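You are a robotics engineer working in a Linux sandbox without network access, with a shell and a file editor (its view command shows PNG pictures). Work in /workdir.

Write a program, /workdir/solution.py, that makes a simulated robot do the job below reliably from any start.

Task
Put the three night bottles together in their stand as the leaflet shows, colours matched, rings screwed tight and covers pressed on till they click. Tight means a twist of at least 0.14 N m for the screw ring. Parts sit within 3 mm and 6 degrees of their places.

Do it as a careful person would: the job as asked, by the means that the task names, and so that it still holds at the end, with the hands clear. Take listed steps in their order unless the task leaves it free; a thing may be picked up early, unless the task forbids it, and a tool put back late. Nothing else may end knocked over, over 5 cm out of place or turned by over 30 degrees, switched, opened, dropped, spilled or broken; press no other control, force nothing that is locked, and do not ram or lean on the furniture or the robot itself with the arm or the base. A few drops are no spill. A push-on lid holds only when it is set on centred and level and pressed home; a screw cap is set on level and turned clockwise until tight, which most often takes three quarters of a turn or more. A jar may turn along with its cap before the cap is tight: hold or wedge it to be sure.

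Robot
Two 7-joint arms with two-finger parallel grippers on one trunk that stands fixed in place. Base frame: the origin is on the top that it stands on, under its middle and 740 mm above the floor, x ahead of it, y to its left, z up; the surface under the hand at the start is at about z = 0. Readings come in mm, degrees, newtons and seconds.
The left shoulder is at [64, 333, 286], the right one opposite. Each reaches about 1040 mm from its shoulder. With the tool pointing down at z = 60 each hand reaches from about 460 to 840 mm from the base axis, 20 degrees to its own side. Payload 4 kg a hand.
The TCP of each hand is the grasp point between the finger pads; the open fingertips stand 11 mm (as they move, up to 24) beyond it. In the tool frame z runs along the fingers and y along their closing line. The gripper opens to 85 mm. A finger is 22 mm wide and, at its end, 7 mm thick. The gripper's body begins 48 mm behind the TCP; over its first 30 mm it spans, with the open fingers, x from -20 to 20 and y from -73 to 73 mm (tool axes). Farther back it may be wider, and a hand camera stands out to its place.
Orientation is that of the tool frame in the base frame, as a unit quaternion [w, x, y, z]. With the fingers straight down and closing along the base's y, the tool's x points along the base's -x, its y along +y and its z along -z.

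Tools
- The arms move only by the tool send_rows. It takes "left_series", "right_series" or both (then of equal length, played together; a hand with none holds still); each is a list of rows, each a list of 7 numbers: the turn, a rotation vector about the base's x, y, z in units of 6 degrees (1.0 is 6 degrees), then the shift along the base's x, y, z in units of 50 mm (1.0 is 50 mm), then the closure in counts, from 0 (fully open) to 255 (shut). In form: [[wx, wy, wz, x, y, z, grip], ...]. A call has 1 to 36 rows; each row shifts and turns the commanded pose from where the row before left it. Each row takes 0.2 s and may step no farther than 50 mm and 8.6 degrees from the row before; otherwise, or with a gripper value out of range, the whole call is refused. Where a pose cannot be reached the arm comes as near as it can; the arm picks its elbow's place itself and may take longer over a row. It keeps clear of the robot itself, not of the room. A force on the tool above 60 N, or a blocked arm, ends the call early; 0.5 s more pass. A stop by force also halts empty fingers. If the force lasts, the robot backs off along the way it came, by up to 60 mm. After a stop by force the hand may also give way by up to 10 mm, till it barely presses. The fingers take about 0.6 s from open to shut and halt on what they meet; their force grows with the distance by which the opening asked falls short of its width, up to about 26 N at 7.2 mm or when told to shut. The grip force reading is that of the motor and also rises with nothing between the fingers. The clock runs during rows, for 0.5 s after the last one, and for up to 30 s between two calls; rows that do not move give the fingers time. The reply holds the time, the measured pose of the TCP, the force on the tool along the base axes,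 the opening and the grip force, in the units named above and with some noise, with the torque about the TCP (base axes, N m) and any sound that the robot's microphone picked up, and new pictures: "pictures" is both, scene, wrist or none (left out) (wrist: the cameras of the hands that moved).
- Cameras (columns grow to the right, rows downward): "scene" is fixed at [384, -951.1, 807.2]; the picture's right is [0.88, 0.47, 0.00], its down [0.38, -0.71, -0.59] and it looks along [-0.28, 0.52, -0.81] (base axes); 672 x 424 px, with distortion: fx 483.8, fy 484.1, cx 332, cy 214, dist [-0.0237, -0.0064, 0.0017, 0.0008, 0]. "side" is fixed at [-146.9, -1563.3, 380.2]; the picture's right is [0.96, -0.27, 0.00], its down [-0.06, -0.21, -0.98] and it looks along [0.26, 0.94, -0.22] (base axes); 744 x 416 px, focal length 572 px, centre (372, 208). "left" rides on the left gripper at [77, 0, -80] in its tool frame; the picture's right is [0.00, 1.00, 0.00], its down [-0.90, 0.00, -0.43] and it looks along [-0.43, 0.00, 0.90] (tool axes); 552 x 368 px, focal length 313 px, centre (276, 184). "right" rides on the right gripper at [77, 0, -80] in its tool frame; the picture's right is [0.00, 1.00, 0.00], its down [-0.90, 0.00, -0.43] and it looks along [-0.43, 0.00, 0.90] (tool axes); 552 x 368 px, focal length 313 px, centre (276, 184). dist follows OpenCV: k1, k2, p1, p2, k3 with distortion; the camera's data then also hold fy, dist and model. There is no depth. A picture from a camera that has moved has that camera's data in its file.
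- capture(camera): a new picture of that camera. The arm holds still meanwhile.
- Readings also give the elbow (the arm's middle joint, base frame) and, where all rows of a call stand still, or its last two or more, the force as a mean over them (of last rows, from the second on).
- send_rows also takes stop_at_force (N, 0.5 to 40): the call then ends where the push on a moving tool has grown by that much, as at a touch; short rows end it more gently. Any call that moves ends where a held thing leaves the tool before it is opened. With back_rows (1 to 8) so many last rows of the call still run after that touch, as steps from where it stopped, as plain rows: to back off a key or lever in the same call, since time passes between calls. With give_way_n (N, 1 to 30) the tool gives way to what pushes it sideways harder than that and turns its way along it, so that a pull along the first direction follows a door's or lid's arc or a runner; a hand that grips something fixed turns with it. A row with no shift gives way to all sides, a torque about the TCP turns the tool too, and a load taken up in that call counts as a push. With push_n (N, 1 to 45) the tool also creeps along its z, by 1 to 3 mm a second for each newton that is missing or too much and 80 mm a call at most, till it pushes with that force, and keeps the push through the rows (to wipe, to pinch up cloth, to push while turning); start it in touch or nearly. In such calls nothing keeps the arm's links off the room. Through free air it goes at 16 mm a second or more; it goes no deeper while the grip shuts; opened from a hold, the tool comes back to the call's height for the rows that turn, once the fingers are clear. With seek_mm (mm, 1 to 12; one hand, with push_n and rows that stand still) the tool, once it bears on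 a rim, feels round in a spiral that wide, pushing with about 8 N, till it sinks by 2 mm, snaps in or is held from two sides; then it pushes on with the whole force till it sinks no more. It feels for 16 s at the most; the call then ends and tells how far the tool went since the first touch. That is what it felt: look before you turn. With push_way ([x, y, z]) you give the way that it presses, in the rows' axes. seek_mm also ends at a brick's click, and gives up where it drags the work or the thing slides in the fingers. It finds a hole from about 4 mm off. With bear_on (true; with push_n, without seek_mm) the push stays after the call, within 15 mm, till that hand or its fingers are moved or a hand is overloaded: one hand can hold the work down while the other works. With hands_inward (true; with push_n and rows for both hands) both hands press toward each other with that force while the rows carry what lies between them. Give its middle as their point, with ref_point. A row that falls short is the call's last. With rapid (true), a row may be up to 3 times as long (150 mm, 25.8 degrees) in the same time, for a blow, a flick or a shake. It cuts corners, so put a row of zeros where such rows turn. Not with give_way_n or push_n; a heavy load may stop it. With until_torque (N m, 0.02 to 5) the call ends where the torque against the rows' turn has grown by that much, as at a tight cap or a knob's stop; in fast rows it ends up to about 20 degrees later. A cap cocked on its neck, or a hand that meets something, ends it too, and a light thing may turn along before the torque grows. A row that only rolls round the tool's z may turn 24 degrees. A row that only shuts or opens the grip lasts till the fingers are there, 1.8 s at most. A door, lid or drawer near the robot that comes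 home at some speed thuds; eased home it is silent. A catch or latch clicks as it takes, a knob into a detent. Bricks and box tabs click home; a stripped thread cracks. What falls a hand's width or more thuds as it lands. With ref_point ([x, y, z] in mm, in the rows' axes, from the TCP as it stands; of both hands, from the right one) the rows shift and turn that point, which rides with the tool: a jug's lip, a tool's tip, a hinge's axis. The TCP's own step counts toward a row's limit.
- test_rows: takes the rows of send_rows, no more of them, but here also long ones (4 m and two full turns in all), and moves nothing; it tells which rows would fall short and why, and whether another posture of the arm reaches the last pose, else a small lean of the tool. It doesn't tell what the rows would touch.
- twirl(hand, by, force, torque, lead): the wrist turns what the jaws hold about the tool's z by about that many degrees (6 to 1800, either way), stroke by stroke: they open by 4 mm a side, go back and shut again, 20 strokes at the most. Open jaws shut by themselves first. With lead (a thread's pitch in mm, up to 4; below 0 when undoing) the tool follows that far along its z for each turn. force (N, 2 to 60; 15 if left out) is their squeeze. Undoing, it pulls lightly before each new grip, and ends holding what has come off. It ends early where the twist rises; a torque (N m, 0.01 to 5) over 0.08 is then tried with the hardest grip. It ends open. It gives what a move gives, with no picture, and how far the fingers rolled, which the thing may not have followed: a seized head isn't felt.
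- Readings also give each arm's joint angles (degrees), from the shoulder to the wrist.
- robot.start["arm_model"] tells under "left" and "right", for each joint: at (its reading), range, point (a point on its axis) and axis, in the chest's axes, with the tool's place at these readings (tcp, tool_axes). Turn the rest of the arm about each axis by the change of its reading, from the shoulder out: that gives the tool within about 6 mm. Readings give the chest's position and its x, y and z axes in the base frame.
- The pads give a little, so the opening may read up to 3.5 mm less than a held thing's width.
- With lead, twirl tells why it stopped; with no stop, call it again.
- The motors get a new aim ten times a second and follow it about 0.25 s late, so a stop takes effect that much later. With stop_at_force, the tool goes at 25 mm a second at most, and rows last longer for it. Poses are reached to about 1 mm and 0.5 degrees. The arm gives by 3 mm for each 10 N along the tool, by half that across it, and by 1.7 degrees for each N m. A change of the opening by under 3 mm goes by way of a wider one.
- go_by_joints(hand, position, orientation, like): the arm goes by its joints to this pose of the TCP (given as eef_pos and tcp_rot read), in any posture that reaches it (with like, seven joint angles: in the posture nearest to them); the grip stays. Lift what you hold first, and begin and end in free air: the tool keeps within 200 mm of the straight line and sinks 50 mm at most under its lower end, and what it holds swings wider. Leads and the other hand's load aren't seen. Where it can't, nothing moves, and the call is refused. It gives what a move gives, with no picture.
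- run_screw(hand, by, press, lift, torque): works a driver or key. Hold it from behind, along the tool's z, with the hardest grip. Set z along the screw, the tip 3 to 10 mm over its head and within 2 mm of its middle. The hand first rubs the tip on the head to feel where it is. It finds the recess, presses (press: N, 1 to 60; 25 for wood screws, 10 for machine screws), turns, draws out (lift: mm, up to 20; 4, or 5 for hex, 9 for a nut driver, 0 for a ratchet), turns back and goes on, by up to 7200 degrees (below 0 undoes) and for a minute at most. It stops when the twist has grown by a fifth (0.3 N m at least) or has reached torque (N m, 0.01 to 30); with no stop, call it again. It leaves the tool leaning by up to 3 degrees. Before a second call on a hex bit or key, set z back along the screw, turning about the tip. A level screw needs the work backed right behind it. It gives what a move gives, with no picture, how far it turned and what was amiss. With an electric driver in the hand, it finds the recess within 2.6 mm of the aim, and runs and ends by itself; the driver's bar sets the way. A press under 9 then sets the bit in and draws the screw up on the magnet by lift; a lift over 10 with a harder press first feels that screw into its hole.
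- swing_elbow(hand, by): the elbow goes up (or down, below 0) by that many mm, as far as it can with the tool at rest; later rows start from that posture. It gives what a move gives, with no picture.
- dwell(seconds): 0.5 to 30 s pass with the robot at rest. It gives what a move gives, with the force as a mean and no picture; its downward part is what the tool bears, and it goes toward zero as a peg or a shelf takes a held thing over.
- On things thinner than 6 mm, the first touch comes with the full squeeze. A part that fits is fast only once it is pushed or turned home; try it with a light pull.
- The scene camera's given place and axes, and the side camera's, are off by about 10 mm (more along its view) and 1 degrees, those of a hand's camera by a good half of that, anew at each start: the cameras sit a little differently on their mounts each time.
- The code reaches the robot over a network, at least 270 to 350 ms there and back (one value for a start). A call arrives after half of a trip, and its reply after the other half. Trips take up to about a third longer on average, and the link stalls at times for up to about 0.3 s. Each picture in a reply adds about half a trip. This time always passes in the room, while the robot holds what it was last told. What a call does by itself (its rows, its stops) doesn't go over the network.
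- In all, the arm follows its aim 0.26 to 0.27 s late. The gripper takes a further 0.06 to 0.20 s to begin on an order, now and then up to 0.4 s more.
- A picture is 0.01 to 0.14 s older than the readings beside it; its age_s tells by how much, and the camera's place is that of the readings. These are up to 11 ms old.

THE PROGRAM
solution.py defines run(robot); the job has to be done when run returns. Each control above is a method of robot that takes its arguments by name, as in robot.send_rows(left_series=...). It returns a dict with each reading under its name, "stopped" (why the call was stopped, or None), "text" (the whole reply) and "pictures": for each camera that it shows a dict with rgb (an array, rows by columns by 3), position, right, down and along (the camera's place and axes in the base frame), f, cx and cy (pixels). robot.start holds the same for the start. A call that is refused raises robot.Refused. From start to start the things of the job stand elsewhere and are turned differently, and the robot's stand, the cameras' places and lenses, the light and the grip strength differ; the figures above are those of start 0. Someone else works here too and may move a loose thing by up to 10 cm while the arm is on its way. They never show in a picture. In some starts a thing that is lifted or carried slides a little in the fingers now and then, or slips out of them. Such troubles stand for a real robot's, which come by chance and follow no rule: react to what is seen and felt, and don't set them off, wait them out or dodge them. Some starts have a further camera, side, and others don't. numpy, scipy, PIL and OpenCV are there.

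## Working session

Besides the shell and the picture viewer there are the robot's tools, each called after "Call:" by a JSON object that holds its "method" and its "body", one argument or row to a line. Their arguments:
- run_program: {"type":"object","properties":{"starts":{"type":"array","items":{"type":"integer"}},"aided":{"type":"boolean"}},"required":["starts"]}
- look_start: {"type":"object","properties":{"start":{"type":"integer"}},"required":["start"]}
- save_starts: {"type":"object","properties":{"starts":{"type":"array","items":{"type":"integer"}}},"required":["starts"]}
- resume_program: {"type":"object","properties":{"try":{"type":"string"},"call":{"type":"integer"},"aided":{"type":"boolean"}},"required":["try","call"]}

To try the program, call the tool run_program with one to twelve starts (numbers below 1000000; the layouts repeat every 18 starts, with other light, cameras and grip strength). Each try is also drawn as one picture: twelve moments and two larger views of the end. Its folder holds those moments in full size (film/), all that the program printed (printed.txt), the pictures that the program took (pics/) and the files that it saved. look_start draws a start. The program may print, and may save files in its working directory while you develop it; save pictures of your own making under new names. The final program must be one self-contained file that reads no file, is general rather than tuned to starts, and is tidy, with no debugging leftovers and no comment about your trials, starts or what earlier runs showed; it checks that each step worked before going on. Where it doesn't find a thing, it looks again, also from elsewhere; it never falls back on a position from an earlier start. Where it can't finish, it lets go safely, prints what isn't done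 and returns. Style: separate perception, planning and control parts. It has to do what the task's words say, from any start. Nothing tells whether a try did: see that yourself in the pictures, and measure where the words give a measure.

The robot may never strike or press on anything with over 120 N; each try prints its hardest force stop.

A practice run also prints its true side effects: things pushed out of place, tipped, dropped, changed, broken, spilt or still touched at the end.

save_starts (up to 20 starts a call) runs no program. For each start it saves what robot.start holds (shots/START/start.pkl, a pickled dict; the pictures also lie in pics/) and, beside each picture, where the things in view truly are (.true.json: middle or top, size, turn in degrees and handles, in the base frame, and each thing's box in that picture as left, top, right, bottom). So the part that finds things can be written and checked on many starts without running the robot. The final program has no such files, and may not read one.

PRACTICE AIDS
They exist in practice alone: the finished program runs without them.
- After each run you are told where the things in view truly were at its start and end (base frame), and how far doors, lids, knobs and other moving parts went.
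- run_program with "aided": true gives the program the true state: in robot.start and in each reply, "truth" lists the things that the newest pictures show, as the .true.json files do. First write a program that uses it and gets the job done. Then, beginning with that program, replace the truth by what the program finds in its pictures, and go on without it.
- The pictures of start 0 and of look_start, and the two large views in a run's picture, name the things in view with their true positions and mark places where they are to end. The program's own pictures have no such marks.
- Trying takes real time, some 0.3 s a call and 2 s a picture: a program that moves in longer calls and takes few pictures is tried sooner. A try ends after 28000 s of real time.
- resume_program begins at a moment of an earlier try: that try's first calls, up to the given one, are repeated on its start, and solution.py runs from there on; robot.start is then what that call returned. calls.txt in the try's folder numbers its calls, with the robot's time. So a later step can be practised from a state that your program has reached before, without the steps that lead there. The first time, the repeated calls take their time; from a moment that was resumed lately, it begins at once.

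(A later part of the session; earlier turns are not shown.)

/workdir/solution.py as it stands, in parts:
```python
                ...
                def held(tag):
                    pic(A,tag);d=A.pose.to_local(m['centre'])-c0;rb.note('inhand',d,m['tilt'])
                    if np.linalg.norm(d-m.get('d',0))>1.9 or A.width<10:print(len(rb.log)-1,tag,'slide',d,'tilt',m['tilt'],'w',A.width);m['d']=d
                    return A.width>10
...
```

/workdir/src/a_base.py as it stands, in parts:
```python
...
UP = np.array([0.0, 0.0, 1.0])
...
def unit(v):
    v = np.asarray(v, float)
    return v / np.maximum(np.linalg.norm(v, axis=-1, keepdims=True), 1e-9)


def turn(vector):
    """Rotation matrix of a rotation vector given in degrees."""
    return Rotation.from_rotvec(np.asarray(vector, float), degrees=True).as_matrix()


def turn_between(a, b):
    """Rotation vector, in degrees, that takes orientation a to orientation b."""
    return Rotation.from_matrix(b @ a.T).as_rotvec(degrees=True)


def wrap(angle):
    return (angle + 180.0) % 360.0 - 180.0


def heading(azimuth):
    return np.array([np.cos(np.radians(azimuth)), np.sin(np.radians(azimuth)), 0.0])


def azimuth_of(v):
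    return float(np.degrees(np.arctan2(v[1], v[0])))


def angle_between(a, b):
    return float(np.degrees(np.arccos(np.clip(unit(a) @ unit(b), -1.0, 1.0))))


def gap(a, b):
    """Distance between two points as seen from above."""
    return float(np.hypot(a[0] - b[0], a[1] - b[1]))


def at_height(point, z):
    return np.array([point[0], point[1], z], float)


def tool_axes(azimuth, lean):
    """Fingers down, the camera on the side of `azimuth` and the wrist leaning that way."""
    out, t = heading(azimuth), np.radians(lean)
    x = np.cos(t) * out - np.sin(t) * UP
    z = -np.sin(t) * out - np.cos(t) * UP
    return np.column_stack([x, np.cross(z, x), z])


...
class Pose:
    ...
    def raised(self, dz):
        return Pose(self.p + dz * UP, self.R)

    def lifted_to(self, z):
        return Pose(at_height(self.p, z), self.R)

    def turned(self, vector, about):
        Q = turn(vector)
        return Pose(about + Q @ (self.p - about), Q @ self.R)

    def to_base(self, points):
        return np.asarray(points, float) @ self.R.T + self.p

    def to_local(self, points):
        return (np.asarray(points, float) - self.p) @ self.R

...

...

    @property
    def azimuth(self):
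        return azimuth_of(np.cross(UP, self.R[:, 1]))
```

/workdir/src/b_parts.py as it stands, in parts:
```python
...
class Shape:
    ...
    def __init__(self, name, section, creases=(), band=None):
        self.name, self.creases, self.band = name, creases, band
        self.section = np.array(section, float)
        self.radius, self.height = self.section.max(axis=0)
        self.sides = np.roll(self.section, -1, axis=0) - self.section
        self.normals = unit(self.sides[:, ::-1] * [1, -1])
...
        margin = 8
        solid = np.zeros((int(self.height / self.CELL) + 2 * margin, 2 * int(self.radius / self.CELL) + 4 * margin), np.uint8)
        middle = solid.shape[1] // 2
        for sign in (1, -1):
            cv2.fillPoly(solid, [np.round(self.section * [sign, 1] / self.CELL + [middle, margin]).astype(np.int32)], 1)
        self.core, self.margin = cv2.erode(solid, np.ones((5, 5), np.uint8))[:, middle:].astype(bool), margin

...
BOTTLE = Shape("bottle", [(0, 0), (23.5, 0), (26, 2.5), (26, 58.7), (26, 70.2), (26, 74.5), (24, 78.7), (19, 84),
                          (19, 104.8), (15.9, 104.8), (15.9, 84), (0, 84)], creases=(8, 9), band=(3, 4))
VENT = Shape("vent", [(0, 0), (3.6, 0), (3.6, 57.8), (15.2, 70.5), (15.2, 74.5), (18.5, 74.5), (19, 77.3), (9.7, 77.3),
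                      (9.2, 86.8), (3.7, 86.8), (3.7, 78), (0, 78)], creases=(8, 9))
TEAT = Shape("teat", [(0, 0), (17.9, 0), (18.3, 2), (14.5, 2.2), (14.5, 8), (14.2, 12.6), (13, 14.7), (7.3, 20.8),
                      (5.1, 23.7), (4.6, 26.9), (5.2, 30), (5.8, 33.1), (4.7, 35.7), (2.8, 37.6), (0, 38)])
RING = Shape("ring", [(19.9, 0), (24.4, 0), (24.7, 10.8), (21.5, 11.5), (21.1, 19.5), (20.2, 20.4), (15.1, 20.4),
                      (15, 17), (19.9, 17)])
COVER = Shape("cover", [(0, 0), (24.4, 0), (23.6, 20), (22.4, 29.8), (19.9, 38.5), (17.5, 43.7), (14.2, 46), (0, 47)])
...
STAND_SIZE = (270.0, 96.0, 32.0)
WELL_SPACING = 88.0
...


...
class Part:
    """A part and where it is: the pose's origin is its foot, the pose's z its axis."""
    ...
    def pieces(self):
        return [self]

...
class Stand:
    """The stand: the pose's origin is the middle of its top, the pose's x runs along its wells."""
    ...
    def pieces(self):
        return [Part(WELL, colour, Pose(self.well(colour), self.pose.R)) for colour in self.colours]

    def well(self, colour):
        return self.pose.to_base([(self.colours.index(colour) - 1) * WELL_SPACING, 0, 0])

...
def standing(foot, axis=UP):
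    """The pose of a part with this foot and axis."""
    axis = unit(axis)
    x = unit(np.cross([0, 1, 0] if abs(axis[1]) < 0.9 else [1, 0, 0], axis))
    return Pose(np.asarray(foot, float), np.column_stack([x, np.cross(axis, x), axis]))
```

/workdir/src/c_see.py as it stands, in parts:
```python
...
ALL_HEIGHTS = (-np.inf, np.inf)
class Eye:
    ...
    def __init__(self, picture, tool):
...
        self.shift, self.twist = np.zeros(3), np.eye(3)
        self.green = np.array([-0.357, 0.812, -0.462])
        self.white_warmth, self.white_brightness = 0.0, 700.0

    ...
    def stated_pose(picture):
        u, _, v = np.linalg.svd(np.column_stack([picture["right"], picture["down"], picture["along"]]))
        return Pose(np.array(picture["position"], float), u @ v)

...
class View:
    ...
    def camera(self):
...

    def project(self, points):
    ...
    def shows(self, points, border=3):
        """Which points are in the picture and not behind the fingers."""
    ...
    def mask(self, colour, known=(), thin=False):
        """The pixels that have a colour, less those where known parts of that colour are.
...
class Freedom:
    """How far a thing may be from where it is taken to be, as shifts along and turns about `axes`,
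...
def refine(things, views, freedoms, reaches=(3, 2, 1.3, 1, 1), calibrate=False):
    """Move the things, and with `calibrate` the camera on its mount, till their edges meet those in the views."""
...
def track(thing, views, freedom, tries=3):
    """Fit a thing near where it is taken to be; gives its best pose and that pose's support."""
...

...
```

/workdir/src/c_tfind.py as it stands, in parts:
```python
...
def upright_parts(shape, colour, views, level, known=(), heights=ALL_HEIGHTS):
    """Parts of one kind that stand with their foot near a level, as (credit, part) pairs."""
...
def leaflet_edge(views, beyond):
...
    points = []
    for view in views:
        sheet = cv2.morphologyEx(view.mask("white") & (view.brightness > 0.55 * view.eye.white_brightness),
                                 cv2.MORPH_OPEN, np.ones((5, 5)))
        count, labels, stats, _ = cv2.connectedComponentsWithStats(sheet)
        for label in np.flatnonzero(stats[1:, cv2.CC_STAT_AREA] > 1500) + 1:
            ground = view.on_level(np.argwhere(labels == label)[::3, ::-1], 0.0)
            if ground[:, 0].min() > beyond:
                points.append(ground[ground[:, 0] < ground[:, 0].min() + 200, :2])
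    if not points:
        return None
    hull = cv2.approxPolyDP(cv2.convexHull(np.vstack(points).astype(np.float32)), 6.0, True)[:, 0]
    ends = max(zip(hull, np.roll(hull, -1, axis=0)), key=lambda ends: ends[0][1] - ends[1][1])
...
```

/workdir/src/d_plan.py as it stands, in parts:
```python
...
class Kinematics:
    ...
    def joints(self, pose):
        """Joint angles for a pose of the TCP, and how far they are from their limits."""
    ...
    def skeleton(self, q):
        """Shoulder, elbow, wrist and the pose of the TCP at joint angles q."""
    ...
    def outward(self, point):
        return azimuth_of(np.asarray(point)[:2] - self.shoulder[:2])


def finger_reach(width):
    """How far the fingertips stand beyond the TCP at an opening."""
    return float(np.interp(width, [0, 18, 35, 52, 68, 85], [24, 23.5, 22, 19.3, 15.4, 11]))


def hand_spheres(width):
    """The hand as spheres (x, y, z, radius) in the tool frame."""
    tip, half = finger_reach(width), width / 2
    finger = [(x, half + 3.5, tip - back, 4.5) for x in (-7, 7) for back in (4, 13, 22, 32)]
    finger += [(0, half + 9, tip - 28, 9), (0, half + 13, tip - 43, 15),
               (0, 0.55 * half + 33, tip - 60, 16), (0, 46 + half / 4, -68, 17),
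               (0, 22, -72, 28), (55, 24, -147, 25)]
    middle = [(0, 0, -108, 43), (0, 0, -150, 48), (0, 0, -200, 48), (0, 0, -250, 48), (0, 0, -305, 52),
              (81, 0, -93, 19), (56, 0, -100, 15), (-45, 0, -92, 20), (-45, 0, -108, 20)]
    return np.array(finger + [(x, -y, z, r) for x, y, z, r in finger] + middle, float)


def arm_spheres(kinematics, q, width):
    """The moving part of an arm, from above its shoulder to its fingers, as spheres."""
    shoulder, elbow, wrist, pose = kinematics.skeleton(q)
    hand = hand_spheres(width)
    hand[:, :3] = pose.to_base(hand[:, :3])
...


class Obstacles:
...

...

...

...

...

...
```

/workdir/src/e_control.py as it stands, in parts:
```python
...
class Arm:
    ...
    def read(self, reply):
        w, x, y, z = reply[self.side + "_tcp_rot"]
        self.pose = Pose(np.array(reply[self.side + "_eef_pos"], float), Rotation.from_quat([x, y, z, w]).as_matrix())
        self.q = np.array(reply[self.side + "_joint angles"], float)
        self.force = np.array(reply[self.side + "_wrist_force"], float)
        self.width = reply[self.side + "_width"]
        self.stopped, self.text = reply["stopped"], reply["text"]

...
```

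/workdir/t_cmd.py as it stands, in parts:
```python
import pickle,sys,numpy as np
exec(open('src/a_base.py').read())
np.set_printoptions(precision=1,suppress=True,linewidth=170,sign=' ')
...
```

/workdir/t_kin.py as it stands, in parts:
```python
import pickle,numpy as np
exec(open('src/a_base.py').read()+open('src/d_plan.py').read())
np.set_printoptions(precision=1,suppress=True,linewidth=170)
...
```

```bash
cd /workdir && python3 - <<'E'
s=open('src/d_plan.py').read()
a=s.index('def hand_spheres')
s=s[:a]+'''def hand_spheres(width):
    """The hand as spheres (x, y, z, radius) in the tool frame."""
    tip, half = finger_reach(width), width / 2
    finger = [(x, half + 3.5, tip - back, 4.5) for x in (-7, 7) for back in (4, 13, 22, 32)]
    finger += [(0, half + 9, tip - 28, 9), (0, half + 13, tip - 43, 15),
               (0, 0.55 * half + 33, tip - 60, 16), (0, 46 + half / 4, -68, 17),
               (0, 22, -72, 28), (55, 24, -147, 25)]
    middle = [(0, 0, -108, 43), (0, 0, -150, 48), (0, 0, -200, 48), (0, 0, -250, 48), (0, 0, -305, 52),
              (81, 0, -93, 19), (56, 0, -100, 15), (-45, 0, -92, 20), (-45, 0, -108, 20)]
    return np.array(finger + [(x, -y, z, r) for x, y, z, r in finger] + middle, float)


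def arm_spheres(kinematics, q, width):
    """The moving part of an arm, from above its shoulder to its fingers, as spheres."""
    shoulder, elbow, wrist, pose = kinematics.skeleton(q)
    hand = hand_spheres(width)
    hand[:, :3] = pose.to_base(hand[:, :3])
    links = np.vstack([np.linspace(elbow, wrist, 7), np.linspace(0.6 * shoulder + 0.4 * elbow, elbow, 6)])
    return np.vstack([hand, np.column_stack([links, np.full(len(links), 54.0)])])


class Obstacles:
    """Cylinders, boxes and spheres that the arm has to keep away from."""

    def __init__(self, spheres):
        self.cylinders, self.boxes, self.spheres = np.zeros((0, 8)), [], spheres

    def add_cylinder(self, foot, axis, radius, length):
        self.cylinders = np.vstack([self.cylinders, [*foot, *axis, radius, length]])

    def add_part(self, part):
        for (r, z), (dr, dz) in zip(part.shape.section, part.shape.sides):
            if dz > 0.5:
                self.add_cylinder(part.pose.p + z * part.axis, part.axis, max(r, r + dr), dz)

    def add_box(self, middle, axes, size):
        self.boxes.append((Pose(np.asarray(middle, float), axes), np.array(size) / 2))

    def distances(self, points):
        """How far each point is from the nearest obstacle; below zero inside one."""
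        offsets = points[:, None] - self.cylinders[:, :3]
        along = np.sum(offsets * self.cylinders[:, 3:6], axis=2)
        side = np.sqrt(np.maximum(np.sum(offsets ** 2, axis=2) - along ** 2, 0)) - self.cylinders[:, 6]
        outsides = [np.stack([side, np.maximum(-along, along - self.cylinders[:, 7])], axis=2),
                    np.stack([np.abs(pose.to_local(points)) - half for pose, half in self.boxes], axis=1)]
        found = [np.linalg.norm(np.maximum(d, 0), axis=2) + np.minimum(d.max(axis=2), 0) for d in outsides]
        found.append(np.linalg.norm(points[:, None] - self.spheres[:, :3], axis=2) - self.spheres[:, 3])
        return np.hstack(found).min(axis=1)


@dataclass
class Seat:
    """A band of a part that the pads can hold: it begins `low` from the end that points away from the hand.
    That end is the foot, or with `reverse` the top."""
    low: float
    width: float
    reverse: bool = False

    @property
    def opening(self):
        return self.width + 12


SEATS = {BOTTLE: (Seat(84.5, 37.5), Seat(70, 52, True)),
         VENT: (Seat(77.8, 20), Seat(38, 7.5, True)),
         TEAT: (Seat(3.2, 28.8), Seat(28, 36.5, True)),
         RING: (Seat(1.5, 48.8), Seat(3, 48.8, True)),
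         COVER: (Seat(9, 48.5), Seat(22, 48.5, True))}
SCREWING_SEAT = Seat(12.5, 42.8)
SLANT = 25.0  # at this lean the hand's camera sees both what is held and where it goes
TIPS_BACK = {BOTTLE: 10, VENT: -1, TEAT: 32, RING: 45, COVER: 22}  # a part let go within this tilt ends upright
LYING_TILT = {BOTTLE: 90, VENT: 79, TEAT: 110, RING: 90, COVER: 93}
AMPLE, TIGHT = 12.0, 1.5  # clearances


def grip_on(part, seat, slant, roll):
    """The TCP's pose for a seat, with the tool at `slant` to the part's axis and its camera toward `roll`."""
    R, side = tool_axes(roll, slant), np.copysign(1.0, slant)
    inset = side * np.interp(abs(slant), [0, 25, 45, 90], [11, 2, 0, -6])
    p = seat.low * UP + inset * heading(roll) - R @ [11 * side, 0, finger_reach(seat.width)]
    frame = standing(2 * part.middle - part.pose.p, -part.axis) if seat.reverse else standing(part.pose.p, part.axis)
    return Pose(frame.to_base(p), frame.R @ R)


def carried_to(tool, part, foot):
    """The TCP's pose that brings a held part upright onto `foot` with the least turn."""
    pose = tool.turned(part.tilt * unit(np.cross(part.axis, UP)), part.pose.p)
    return Pose(pose.p + foot - part.pose.p, pose.R)


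@dataclass
class Grasp:
    """A way to take a part; `direct` tells whether it can go to its place without being set down."""
    seat: Seat
    pose: Pose
    retreat: np.ndarray
    direct: bool

    def back(self, distance):
        return Pose(self.pose.p + distance * self.retreat, self.pose.R)


class Planner:
    """Finds poses and ways for one arm among obstacles."""

    def __init__(self, kinematics, obstacles):
        self.kinematics, self.obstacles = kinematics, obstacles

    def room(self, pose, width, floor=0.0, load=None):
        """The clearance of the arm and of its load (points in the tool frame); far below zero if it can't be there."""
        q, margin = self.kinematics.joints(pose)
        tips = pose.to_base([(x, y * (width / 2 + 7), finger_reach(width)) for x in (-11, 11) for y in (-1, 1)])
        if margin < 2 or tips[:, 2].min() < floor:
            return -99.0
        spheres = arm_spheres(self.kinematics, q, width)
        if load is not None:
            spheres = np.vstack([spheres, np.column_stack([pose.to_base(load), np.zeros(len(load))])])
        bulky = spheres[spheres[:, 3] > 10]
        return float(min((self.obstacles.distances(spheres[:, :3]) - spheres[:, 3]).min(),
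                         (bulky[:, 2] - bulky[:, 3]).min() - 8))

    def merit(self, poses, width, floor=0.0):
        """The clearance along some poses, up to what is ample, less a little for facing sideways."""
        room = AMPLE
        for pose in poses:
            room = min(room, self.room(pose, width, floor))
            if room < TIGHT:
                return -np.inf
        return room - 0.025 * abs(wrap(poses[0].azimuth - self.kinematics.outward(poses[0].p)))

    def placing(self, tool, part, foot, width):
        """The best pose for putting a held part upright on `foot`, and its merit."""
        poses = [carried_to(tool, part, foot).turned([0, 0, spin], foot) for spin in range(0, 360, 6)]
        return max(((pose, self.merit([pose, pose.raised(115)], width)) for pose in poses), key=lambda pair: pair[1])

    def grasp(self, part, foot):
        """The best way to take a part that is to go on `foot`, or None."""
        options = []
        for seat, slant in product(SEATS[part.shape], (25, 15, 35, 45, 55, 66, 78, 90)):
            for signed in (slant, -slant):
                if not seat.reverse and (15 <= signed <= 35 or (slant <= 66 and part.shape in (BOTTLE, VENT))):
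                    options.append((0.08 * abs(slant - SLANT) + 2 * (signed < 0), True, seat, signed))
                options.append((5 + 0.05 * (180 - slant if seat.reverse else slant), False, seat, signed))
        floor = min(part.skin[:, 2].min(), TRAY_LEVEL) + 0.5
        best, most = None, -np.inf
        for cost, direct, seat, slant in sorted(options, key=lambda option: option[0]):
            if most >= AMPLE - cost:
                break
            if direct and self.placing(grip_on(part, seat, slant, 0), part, foot, seat.opening)[1] < 0:
                continue
            for roll in range(0, 360, 6):
                pose = grip_on(part, seat, slant, roll)
                lean = angle_between(-pose.R[:, 2], UP)
                if lean < 56 and abs(pose.R[2, 1]) < 0.45:
                    grasp = Grasp(seat, pose, UP if part.tilt < 3 else -pose.R[:, 2], direct)
                    way = [pose, grasp.back(25), grasp.back(55), pose.raised(45), grasp.back(55).raised(90)]
                    merit = self.merit(way, seat.opening, floor) - cost - 0.04 * max(lean - SLANT, 0) - 5 * abs(pose.R[2, 1])
                    if merit > most:
                        best, most = grasp, merit
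        return best

    def resting(self, held, width, spots):
        """The best pose for setting a part (given in the tool frame) down on one of the spots, or None:
        so that it stands if that can be done, else so that it lies."""
        options = []
        for lean in range(-62, 52, 4):
            tilt = angle_between(tool_axes(0, lean) @ held.axis, UP)
            stands = tilt < TIPS_BACK[held.shape]
            options.append((0.15 * tilt if stands else 12 + 0.3 * abs(tilt - LYING_TILT[held.shape]), lean))
        best, most = None, -np.inf
        for cost, lean in sorted(options):
            if most >= AMPLE - cost:
                break
            for spot, azimuth in product(spots, range(0, 360, 30)):
                R = tool_axes(azimuth, lean)
                pose = Pose(at_height(spot - R @ held.middle, spot[2] - (held.skin @ R[2]).min()), R)
                merit = self.merit([pose, pose.raised(130)], width, spot[2] - 1) - cost
                if merit > most:
                    best, most = pose, merit
        return best

    def stroke(self, ring):
        """The widest run of azimuths, clockwise, through which the hand can turn a ring."""
        middle, runs = self.kinematics.outward(ring.pose.p), [[]]
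        for azimuth in middle + np.arange(54, -55, -4):
            if self.room(grip_on(ring, SCREWING_SEAT, SLANT, azimuth), SCREWING_SEAT.opening) > 4:
                runs[-1].append(azimuth)
            else:
                runs.append([])
        return max(runs, key=len)

    def viewpoints(self, point, distance, count):
        """Poses from which the camera sees a point from directions that lie far apart."""
        options = []
        for offset, lean in product((0, 30, -30, 60, -60, 90, -90), (22, 10, -8)):
            R = tool_axes(self.kinematics.outward(point) + offset, lean)
            sight = R @ unit([-0.32, 0, 0.95])
            pose = Pose(point - distance * sight - R @ [77, 0, -80], R)
            if self.room(pose, 85, floor=120) > 20:
                options.append((sight, pose))
        chosen = options[:1]
        while len(chosen) < min(count, len(options)):
            chosen.append(max(options, key=lambda option: min(angle_between(option[0], sight) for sight, _ in chosen)))
        return sorted((pose for _, pose in chosen), key=lambda pose: self.kinematics.joints(pose)[0][6])

    def route(self, start, goal, width, step, load=None):
        """Poses that lead up from `start`, across by even turns of the joints, and down to `goal`; or None."""
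        best, most = None, 0.0
        for z in range(150, 400, 20):
            a, b = (pose.lifted_to(max(z, pose.p[2])) for pose in (start, goal))
            ends = [self.kinematics.joints(pose)[0] for pose in (a, b)]
            fine = [self.kinematics.skeleton(q)[3] for q in np.linspace(*ends, 9)]
            rows = max(max(np.linalg.norm(p.p - q.p) / step, np.linalg.norm(turn_between(p.R, q.R)) / 7.5)
                       for p, q in zip(fine, fine[1:]))
            way = [self.kinematics.skeleton((1 - t) * ends[0] + t * ends[1])[3].lifted_to((1 - t) * a.p[2] + t * b.p[2])
                   for t in np.linspace(0, 1, int(8 * rows) + 2)]
            lowest = min(pose.to_base(load if load is not None else [[0, 0, 30]])[:, 2].min() for pose in way)
            room = min(min(self.room(pose, width, load=load) for pose in way), lowest - 105)
            if room > most + 1:
                best, most = [a, *way[1:-1], b, goal], room
            if most > 15:
                break
        return best
'''
open('src/d_plan.py','w').write(s)
s=open('src/b_parts.py').read()
s=s.replace('''WELL_SPACING = 88.0
''','''WELL_SPACING = 88.0
TRAY_LEVEL = 4.0
STEPS = (BOTTLE, VENT, TEAT, RING, COVER)
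OWN_COLOUR = {VENT: "teal", TEAT: "white"}
SUPPLY_LEVEL = {BOTTLE: TRAY_LEVEL, VENT: 11.0, TEAT: TRAY_LEVEL, RING: TRAY_LEVEL, COVER: TRAY_LEVEL}
PLACED_LEVEL = {BOTTLE: 8.0, VENT: 38.5, TEAT: 115.8, RING: 106.6, COVER: 114.0}  # of each part's foot
TIGHT_RING_LEVEL = 102.0
THREAD_PITCH = 3.5
VENT_DISC = 74.5  # the height on a vent of the face by which it hangs
''')
s=s.replace('''    @property
    def skin(self):
        """Points all over the part's surface."""
        return self.pose.to_base([(r * np.cos(a), r * np.sin(a), z) for r, z in self.shape.section
                                  for a in np.radians(np.arange(0, 360, 15))])
''','''    @property
    def skin(self):
        return self.pose.to_base(self.shape.skin)

    def at(self, pose):
        return Part(self.shape, self.colour, pose)
''')
s=s.replace('''        self.normals = unit(self.sides[:, ::-1] * [1, -1])
''','''        self.normals = unit(self.sides[:, ::-1] * [1, -1])
        self.skin = np.array([r * heading(azimuth) + z * UP for r, z in self.section for azimuth in range(0, 360, 20)])
''').replace("        self.bore = self.section[:, 0].min()\n","")
open('src/b_parts.py','w').write(s)
s=open('src/a_base.py').read()
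s=s.replace('''    @property
    def azimuth(self):''','''    def outer(self, pose):
        """A pose given in this frame, in the base frame."""
        return Pose(self.to_base(pose.p), self.R @ pose.R)

    def inner(self, pose):
        """A pose given in the base frame, in this frame."""
        return Pose(self.to_local(pose.p), self.R.T @ pose.R)

    @property
    def azimuth(self):''')
open('src/a_base.py','w').write(s)
s=open('src/c_see.py').read()
s=s.replace('''        stated = self.stated_pose(picture)
        self.mount = Pose(tool.to_local(stated.p), tool.R.T @ stated.R)
''','''        self.mount = tool.inner(self.stated_pose(picture))
''').replace("        return Pose(self.stated.to_base(self.eye.shift), self.stated.R @ self.eye.twist)","        return self.stated.outer(Pose(self.eye.shift, self.eye.twist))")
s+='''

def follow(thing, views, usual, utmost):
    """Fit a thing within its usual freedom, or within its utmost where that fits clearly better."""
    near, far = track(thing, views, usual, 1), track(thing, views, utmost, 4)
    return far if far[1] > near[1] + 0.05 else near
'''
open('src/c_see.py','w').write(s)
E
cat > src/c_ubench.py <<'E'


# ======================================================================================
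# Perception: what is on the counter
# ======================================================================================

class Bench:
    """The stand with what has been put in it, the loose parts, and what else stands about."""
    FAR_WALL = 485.0

    def __init__(self, stand):
        self.stand, self.stacks, self.loose = stand, {colour: [] for colour in stand.colours}, []
        self.rack, self.leaflet, self.bare_spots = None, None, np.zeros((0, 3))

    @property
    def placed(self):
        return [part for stack in self.stacks.values() for part in stack]

    def known(self, but=None):
        return [part for part in self.stand.pieces() + self.placed + self.loose if part is not but]

    def unaccounted(self):
        """The shape and colour of each part that is neither in its place nor known to lie loose."""
        wanted = [(shape, OWN_COLOUR.get(shape, colour)) for shape in STEPS for colour in self.stand.colours]
        for part in self.placed + self.loose:
            wanted.remove((part.shape, part.colour))
        return wanted

    def foot_for(self, shape, colour):
        stack = self.stacks[colour]
        return at_height(stack[0].pose.p if stack else self.stand.well(colour), PLACED_LEVEL[shape])

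    def on_stand(self, point):
        return bool(np.all(np.abs(self.stand.pose.to_local(point)[:2]) < np.array(STAND_SIZE[:2]) / 2))

    def heights(self, part):
        """The heights between which a part shows."""
        if part.shape is VENT and part.tilt < 20:
            return part.pose.p[2] + VENT_DISC - 0.5, np.inf
        if part.shape is BOTTLE and self.on_stand(part.pose.p):
            covered = part in self.placed and len(self.stacks[part.colour]) > 1
            return STAND_SIZE[2] + 1, 98.0 if covered else np.inf
        return ALL_HEIGHTS

    def within_reach(self, points):
        """Which points lie over the counter and not on or behind the leaflet."""
        free = (points[:, 0] > -60) & (points[:, 0] < self.FAR_WALL + 40)
        if self.leaflet is not None:
            a, b = self.leaflet
            along, behind = (points - a) @ unit(b - a), (points - a) @ np.cross(UP, unit(b - a))
            free &= (behind < 0) | (along < -10) | (along > gap(a, b) + 10)
        return free

    def move_stand(self, pose):
        for part in self.placed:
            part.pose = pose.outer(self.stand.pose.inner(part.pose))
        self.stand.pose = pose

    def find_stand(self, views):
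        """Make sure where the stand is now; tells if the views show it."""
        stand = find_stand(views)
        if stand is None or stand.colours not in (self.stand.colours, self.stand.colours[::-1]):
            return False
        if stand.colours != self.stand.colours:
            stand = Stand(self.stand.colours, stand.pose.turned([0, 0, 180], stand.middle))
        refine([stand], views, [Freedom((5, 5, 0), (0, 0, 2))])
        if max(gap(stand.well(colour), self.stand.well(colour)) for colour in stand.colours) > 2.5:
            self.move_stand(stand.pose)
        return True

    def take_stock(self, views, disturbed):
        """Find all upright loose parts anew; after a mishap also those that stand on the stand."""
        self.loose, candidates = [], []
        for shape, colour in dict.fromkeys(self.unaccounted()):
            for level in (SUPPLY_LEVEL[shape], PLACED_LEVEL[shape])[:1 + disturbed]:
                on_top = level == PLACED_LEVEL[shape]
                heights = self.heights(Part(shape, colour, standing([*self.stand.middle[:2], level]))) \
                    if on_top or shape is VENT else ALL_HEIGHTS
                candidates += [(sure, part) for sure, part in upright_parts(shape, colour, views, level, self.known(), heights)
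                               if self.on_stand(part.middle) == on_top]
        for sure, part in sorted(candidates, key=lambda pair: -pair[0]):
            apart = all(gap(part.middle, other.middle) > 28 for other in self.loose if other.colour == part.colour)
            if sure > 0.56 + 0.12 * (part.shape is TEAT) and apart and self.within_reach(part.middle[None])[0] \
                    and (part.shape, part.colour) in self.unaccounted():
                self.loose.append(part)
        self.note_rack()
        self.note_bare_spots(views)

    def note_rack(self):
        """The rack, by the vents that hang in it."""
        feet = sorted((part.pose.p for part in self.loose if part.shape is VENT and not self.on_stand(part.middle)),
                      key=lambda foot: foot[1])
        if len(feet) == 3:
            top = feet[0][2] + VENT_DISC - 8
            self.rack = (at_height((feet[0] + feet[2]) / 2, top / 2), turn([0, 0, azimuth_of(feet[2] - feet[0])]),
                         (gap(feet[0], feet[2]) + 80, 56, top))

    def note_bare_spots(self, views):
        """Places with nothing but counter for some way round."""
        spots = np.array([(x, self.stand.middle[1] + y, 0.0) for x in range(120, 420, 25) for y in range(-475, 476, 25)])
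        circles = spots[:, None] + [r * heading(azimuth) for r in (15, 35, 55) for azimuth in range(0, 360, 20)]
        bare = np.zeros(circles.shape[:2], bool)
        for view in views:
            x, y = np.moveaxis(np.clip(np.rint(view.project(circles)).astype(int), 0, view.size - 1), 2, 0)
            bare |= view.shows(circles) & (view.mask("wood")[y, x] > 0)
        self.bare_spots = spots[bare.mean(axis=1) > 0.98]
E
cat >> src/d_plan.py <<'E'


def surroundings(bench, arms, idle_q, but=()):
    """What the first of two arms has to keep away from, leaving out some parts."""
    obstacles = Obstacles(arm_spheres(arms[1], idle_q, 85))
    for arm in arms:
        obstacles.add_cylinder(at_height(arm.shoulder, 0), UP, 52, 345)
    obstacles.add_cylinder((25, 0, 0), UP, 50, 85)
    obstacles.add_cylinder((-80, 0, 0), UP, 35, 1000)
    obstacles.add_box((-20, 0, 52), np.eye(3), (180, 60, 105))
    obstacles.add_box((Bench.FAR_WALL + 500, 0, 0), np.eye(3), (1000, 5000, 5000))
    if bench is None:
        return obstacles
    obstacles.add_box(at_height(bench.stand.middle, STAND_SIZE[2] / 2), bench.stand.pose.R, STAND_SIZE)
    if bench.rack is not None:
        obstacles.add_box(*bench.rack)
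    if bench.leaflet is not None:
        a, b = bench.leaflet
        axes = turn([0, 0, azimuth_of(b - a)]) @ turn([-28, 0, 0])
        obstacles.add_box((a + b) / 2 + axes @ [0, 45, 110], axes, (gap(a, b) + 30, 100, 290))
    for part in bench.placed + bench.loose:
        if part not in but:
            obstacles.add_part(part)
    return obstacles
E
python3 - <<'E'
s=open('/workdir/src/c_tfind.py').read()
s=s.replace('''    return [at_height(end, 0.0) for end in ends]''','''    return [at_height(end, 0.0) for end in ends[::-1]]''')
s=s.replace('''    """The two ends of the lower edge of the white sheet that stands farther out than x = `beyond`, or None."""''','''    """The right and the left end of the lower edge of the white sheet that stands beyond x = `beyond`, or None."""''')
open('/workdir/src/c_tfind.py','w').write(s)
E
grep -n "ends = max" -B2 -A2 src/c_tfind.py
```

```text
154-        return None
155-    hull = cv2.approxPolyDP(cv2.convexHull(np.vstack(points).astype(np.float32)), 6.0, True)[:, 0]
156:    ends = max(zip(hull, np.roll(hull, -1, axis=0)), key=lambda ends: ends[0][1] - ends[1][1])
157-    return [at_height(end, 0.0) for end in ends[::-1]]
```

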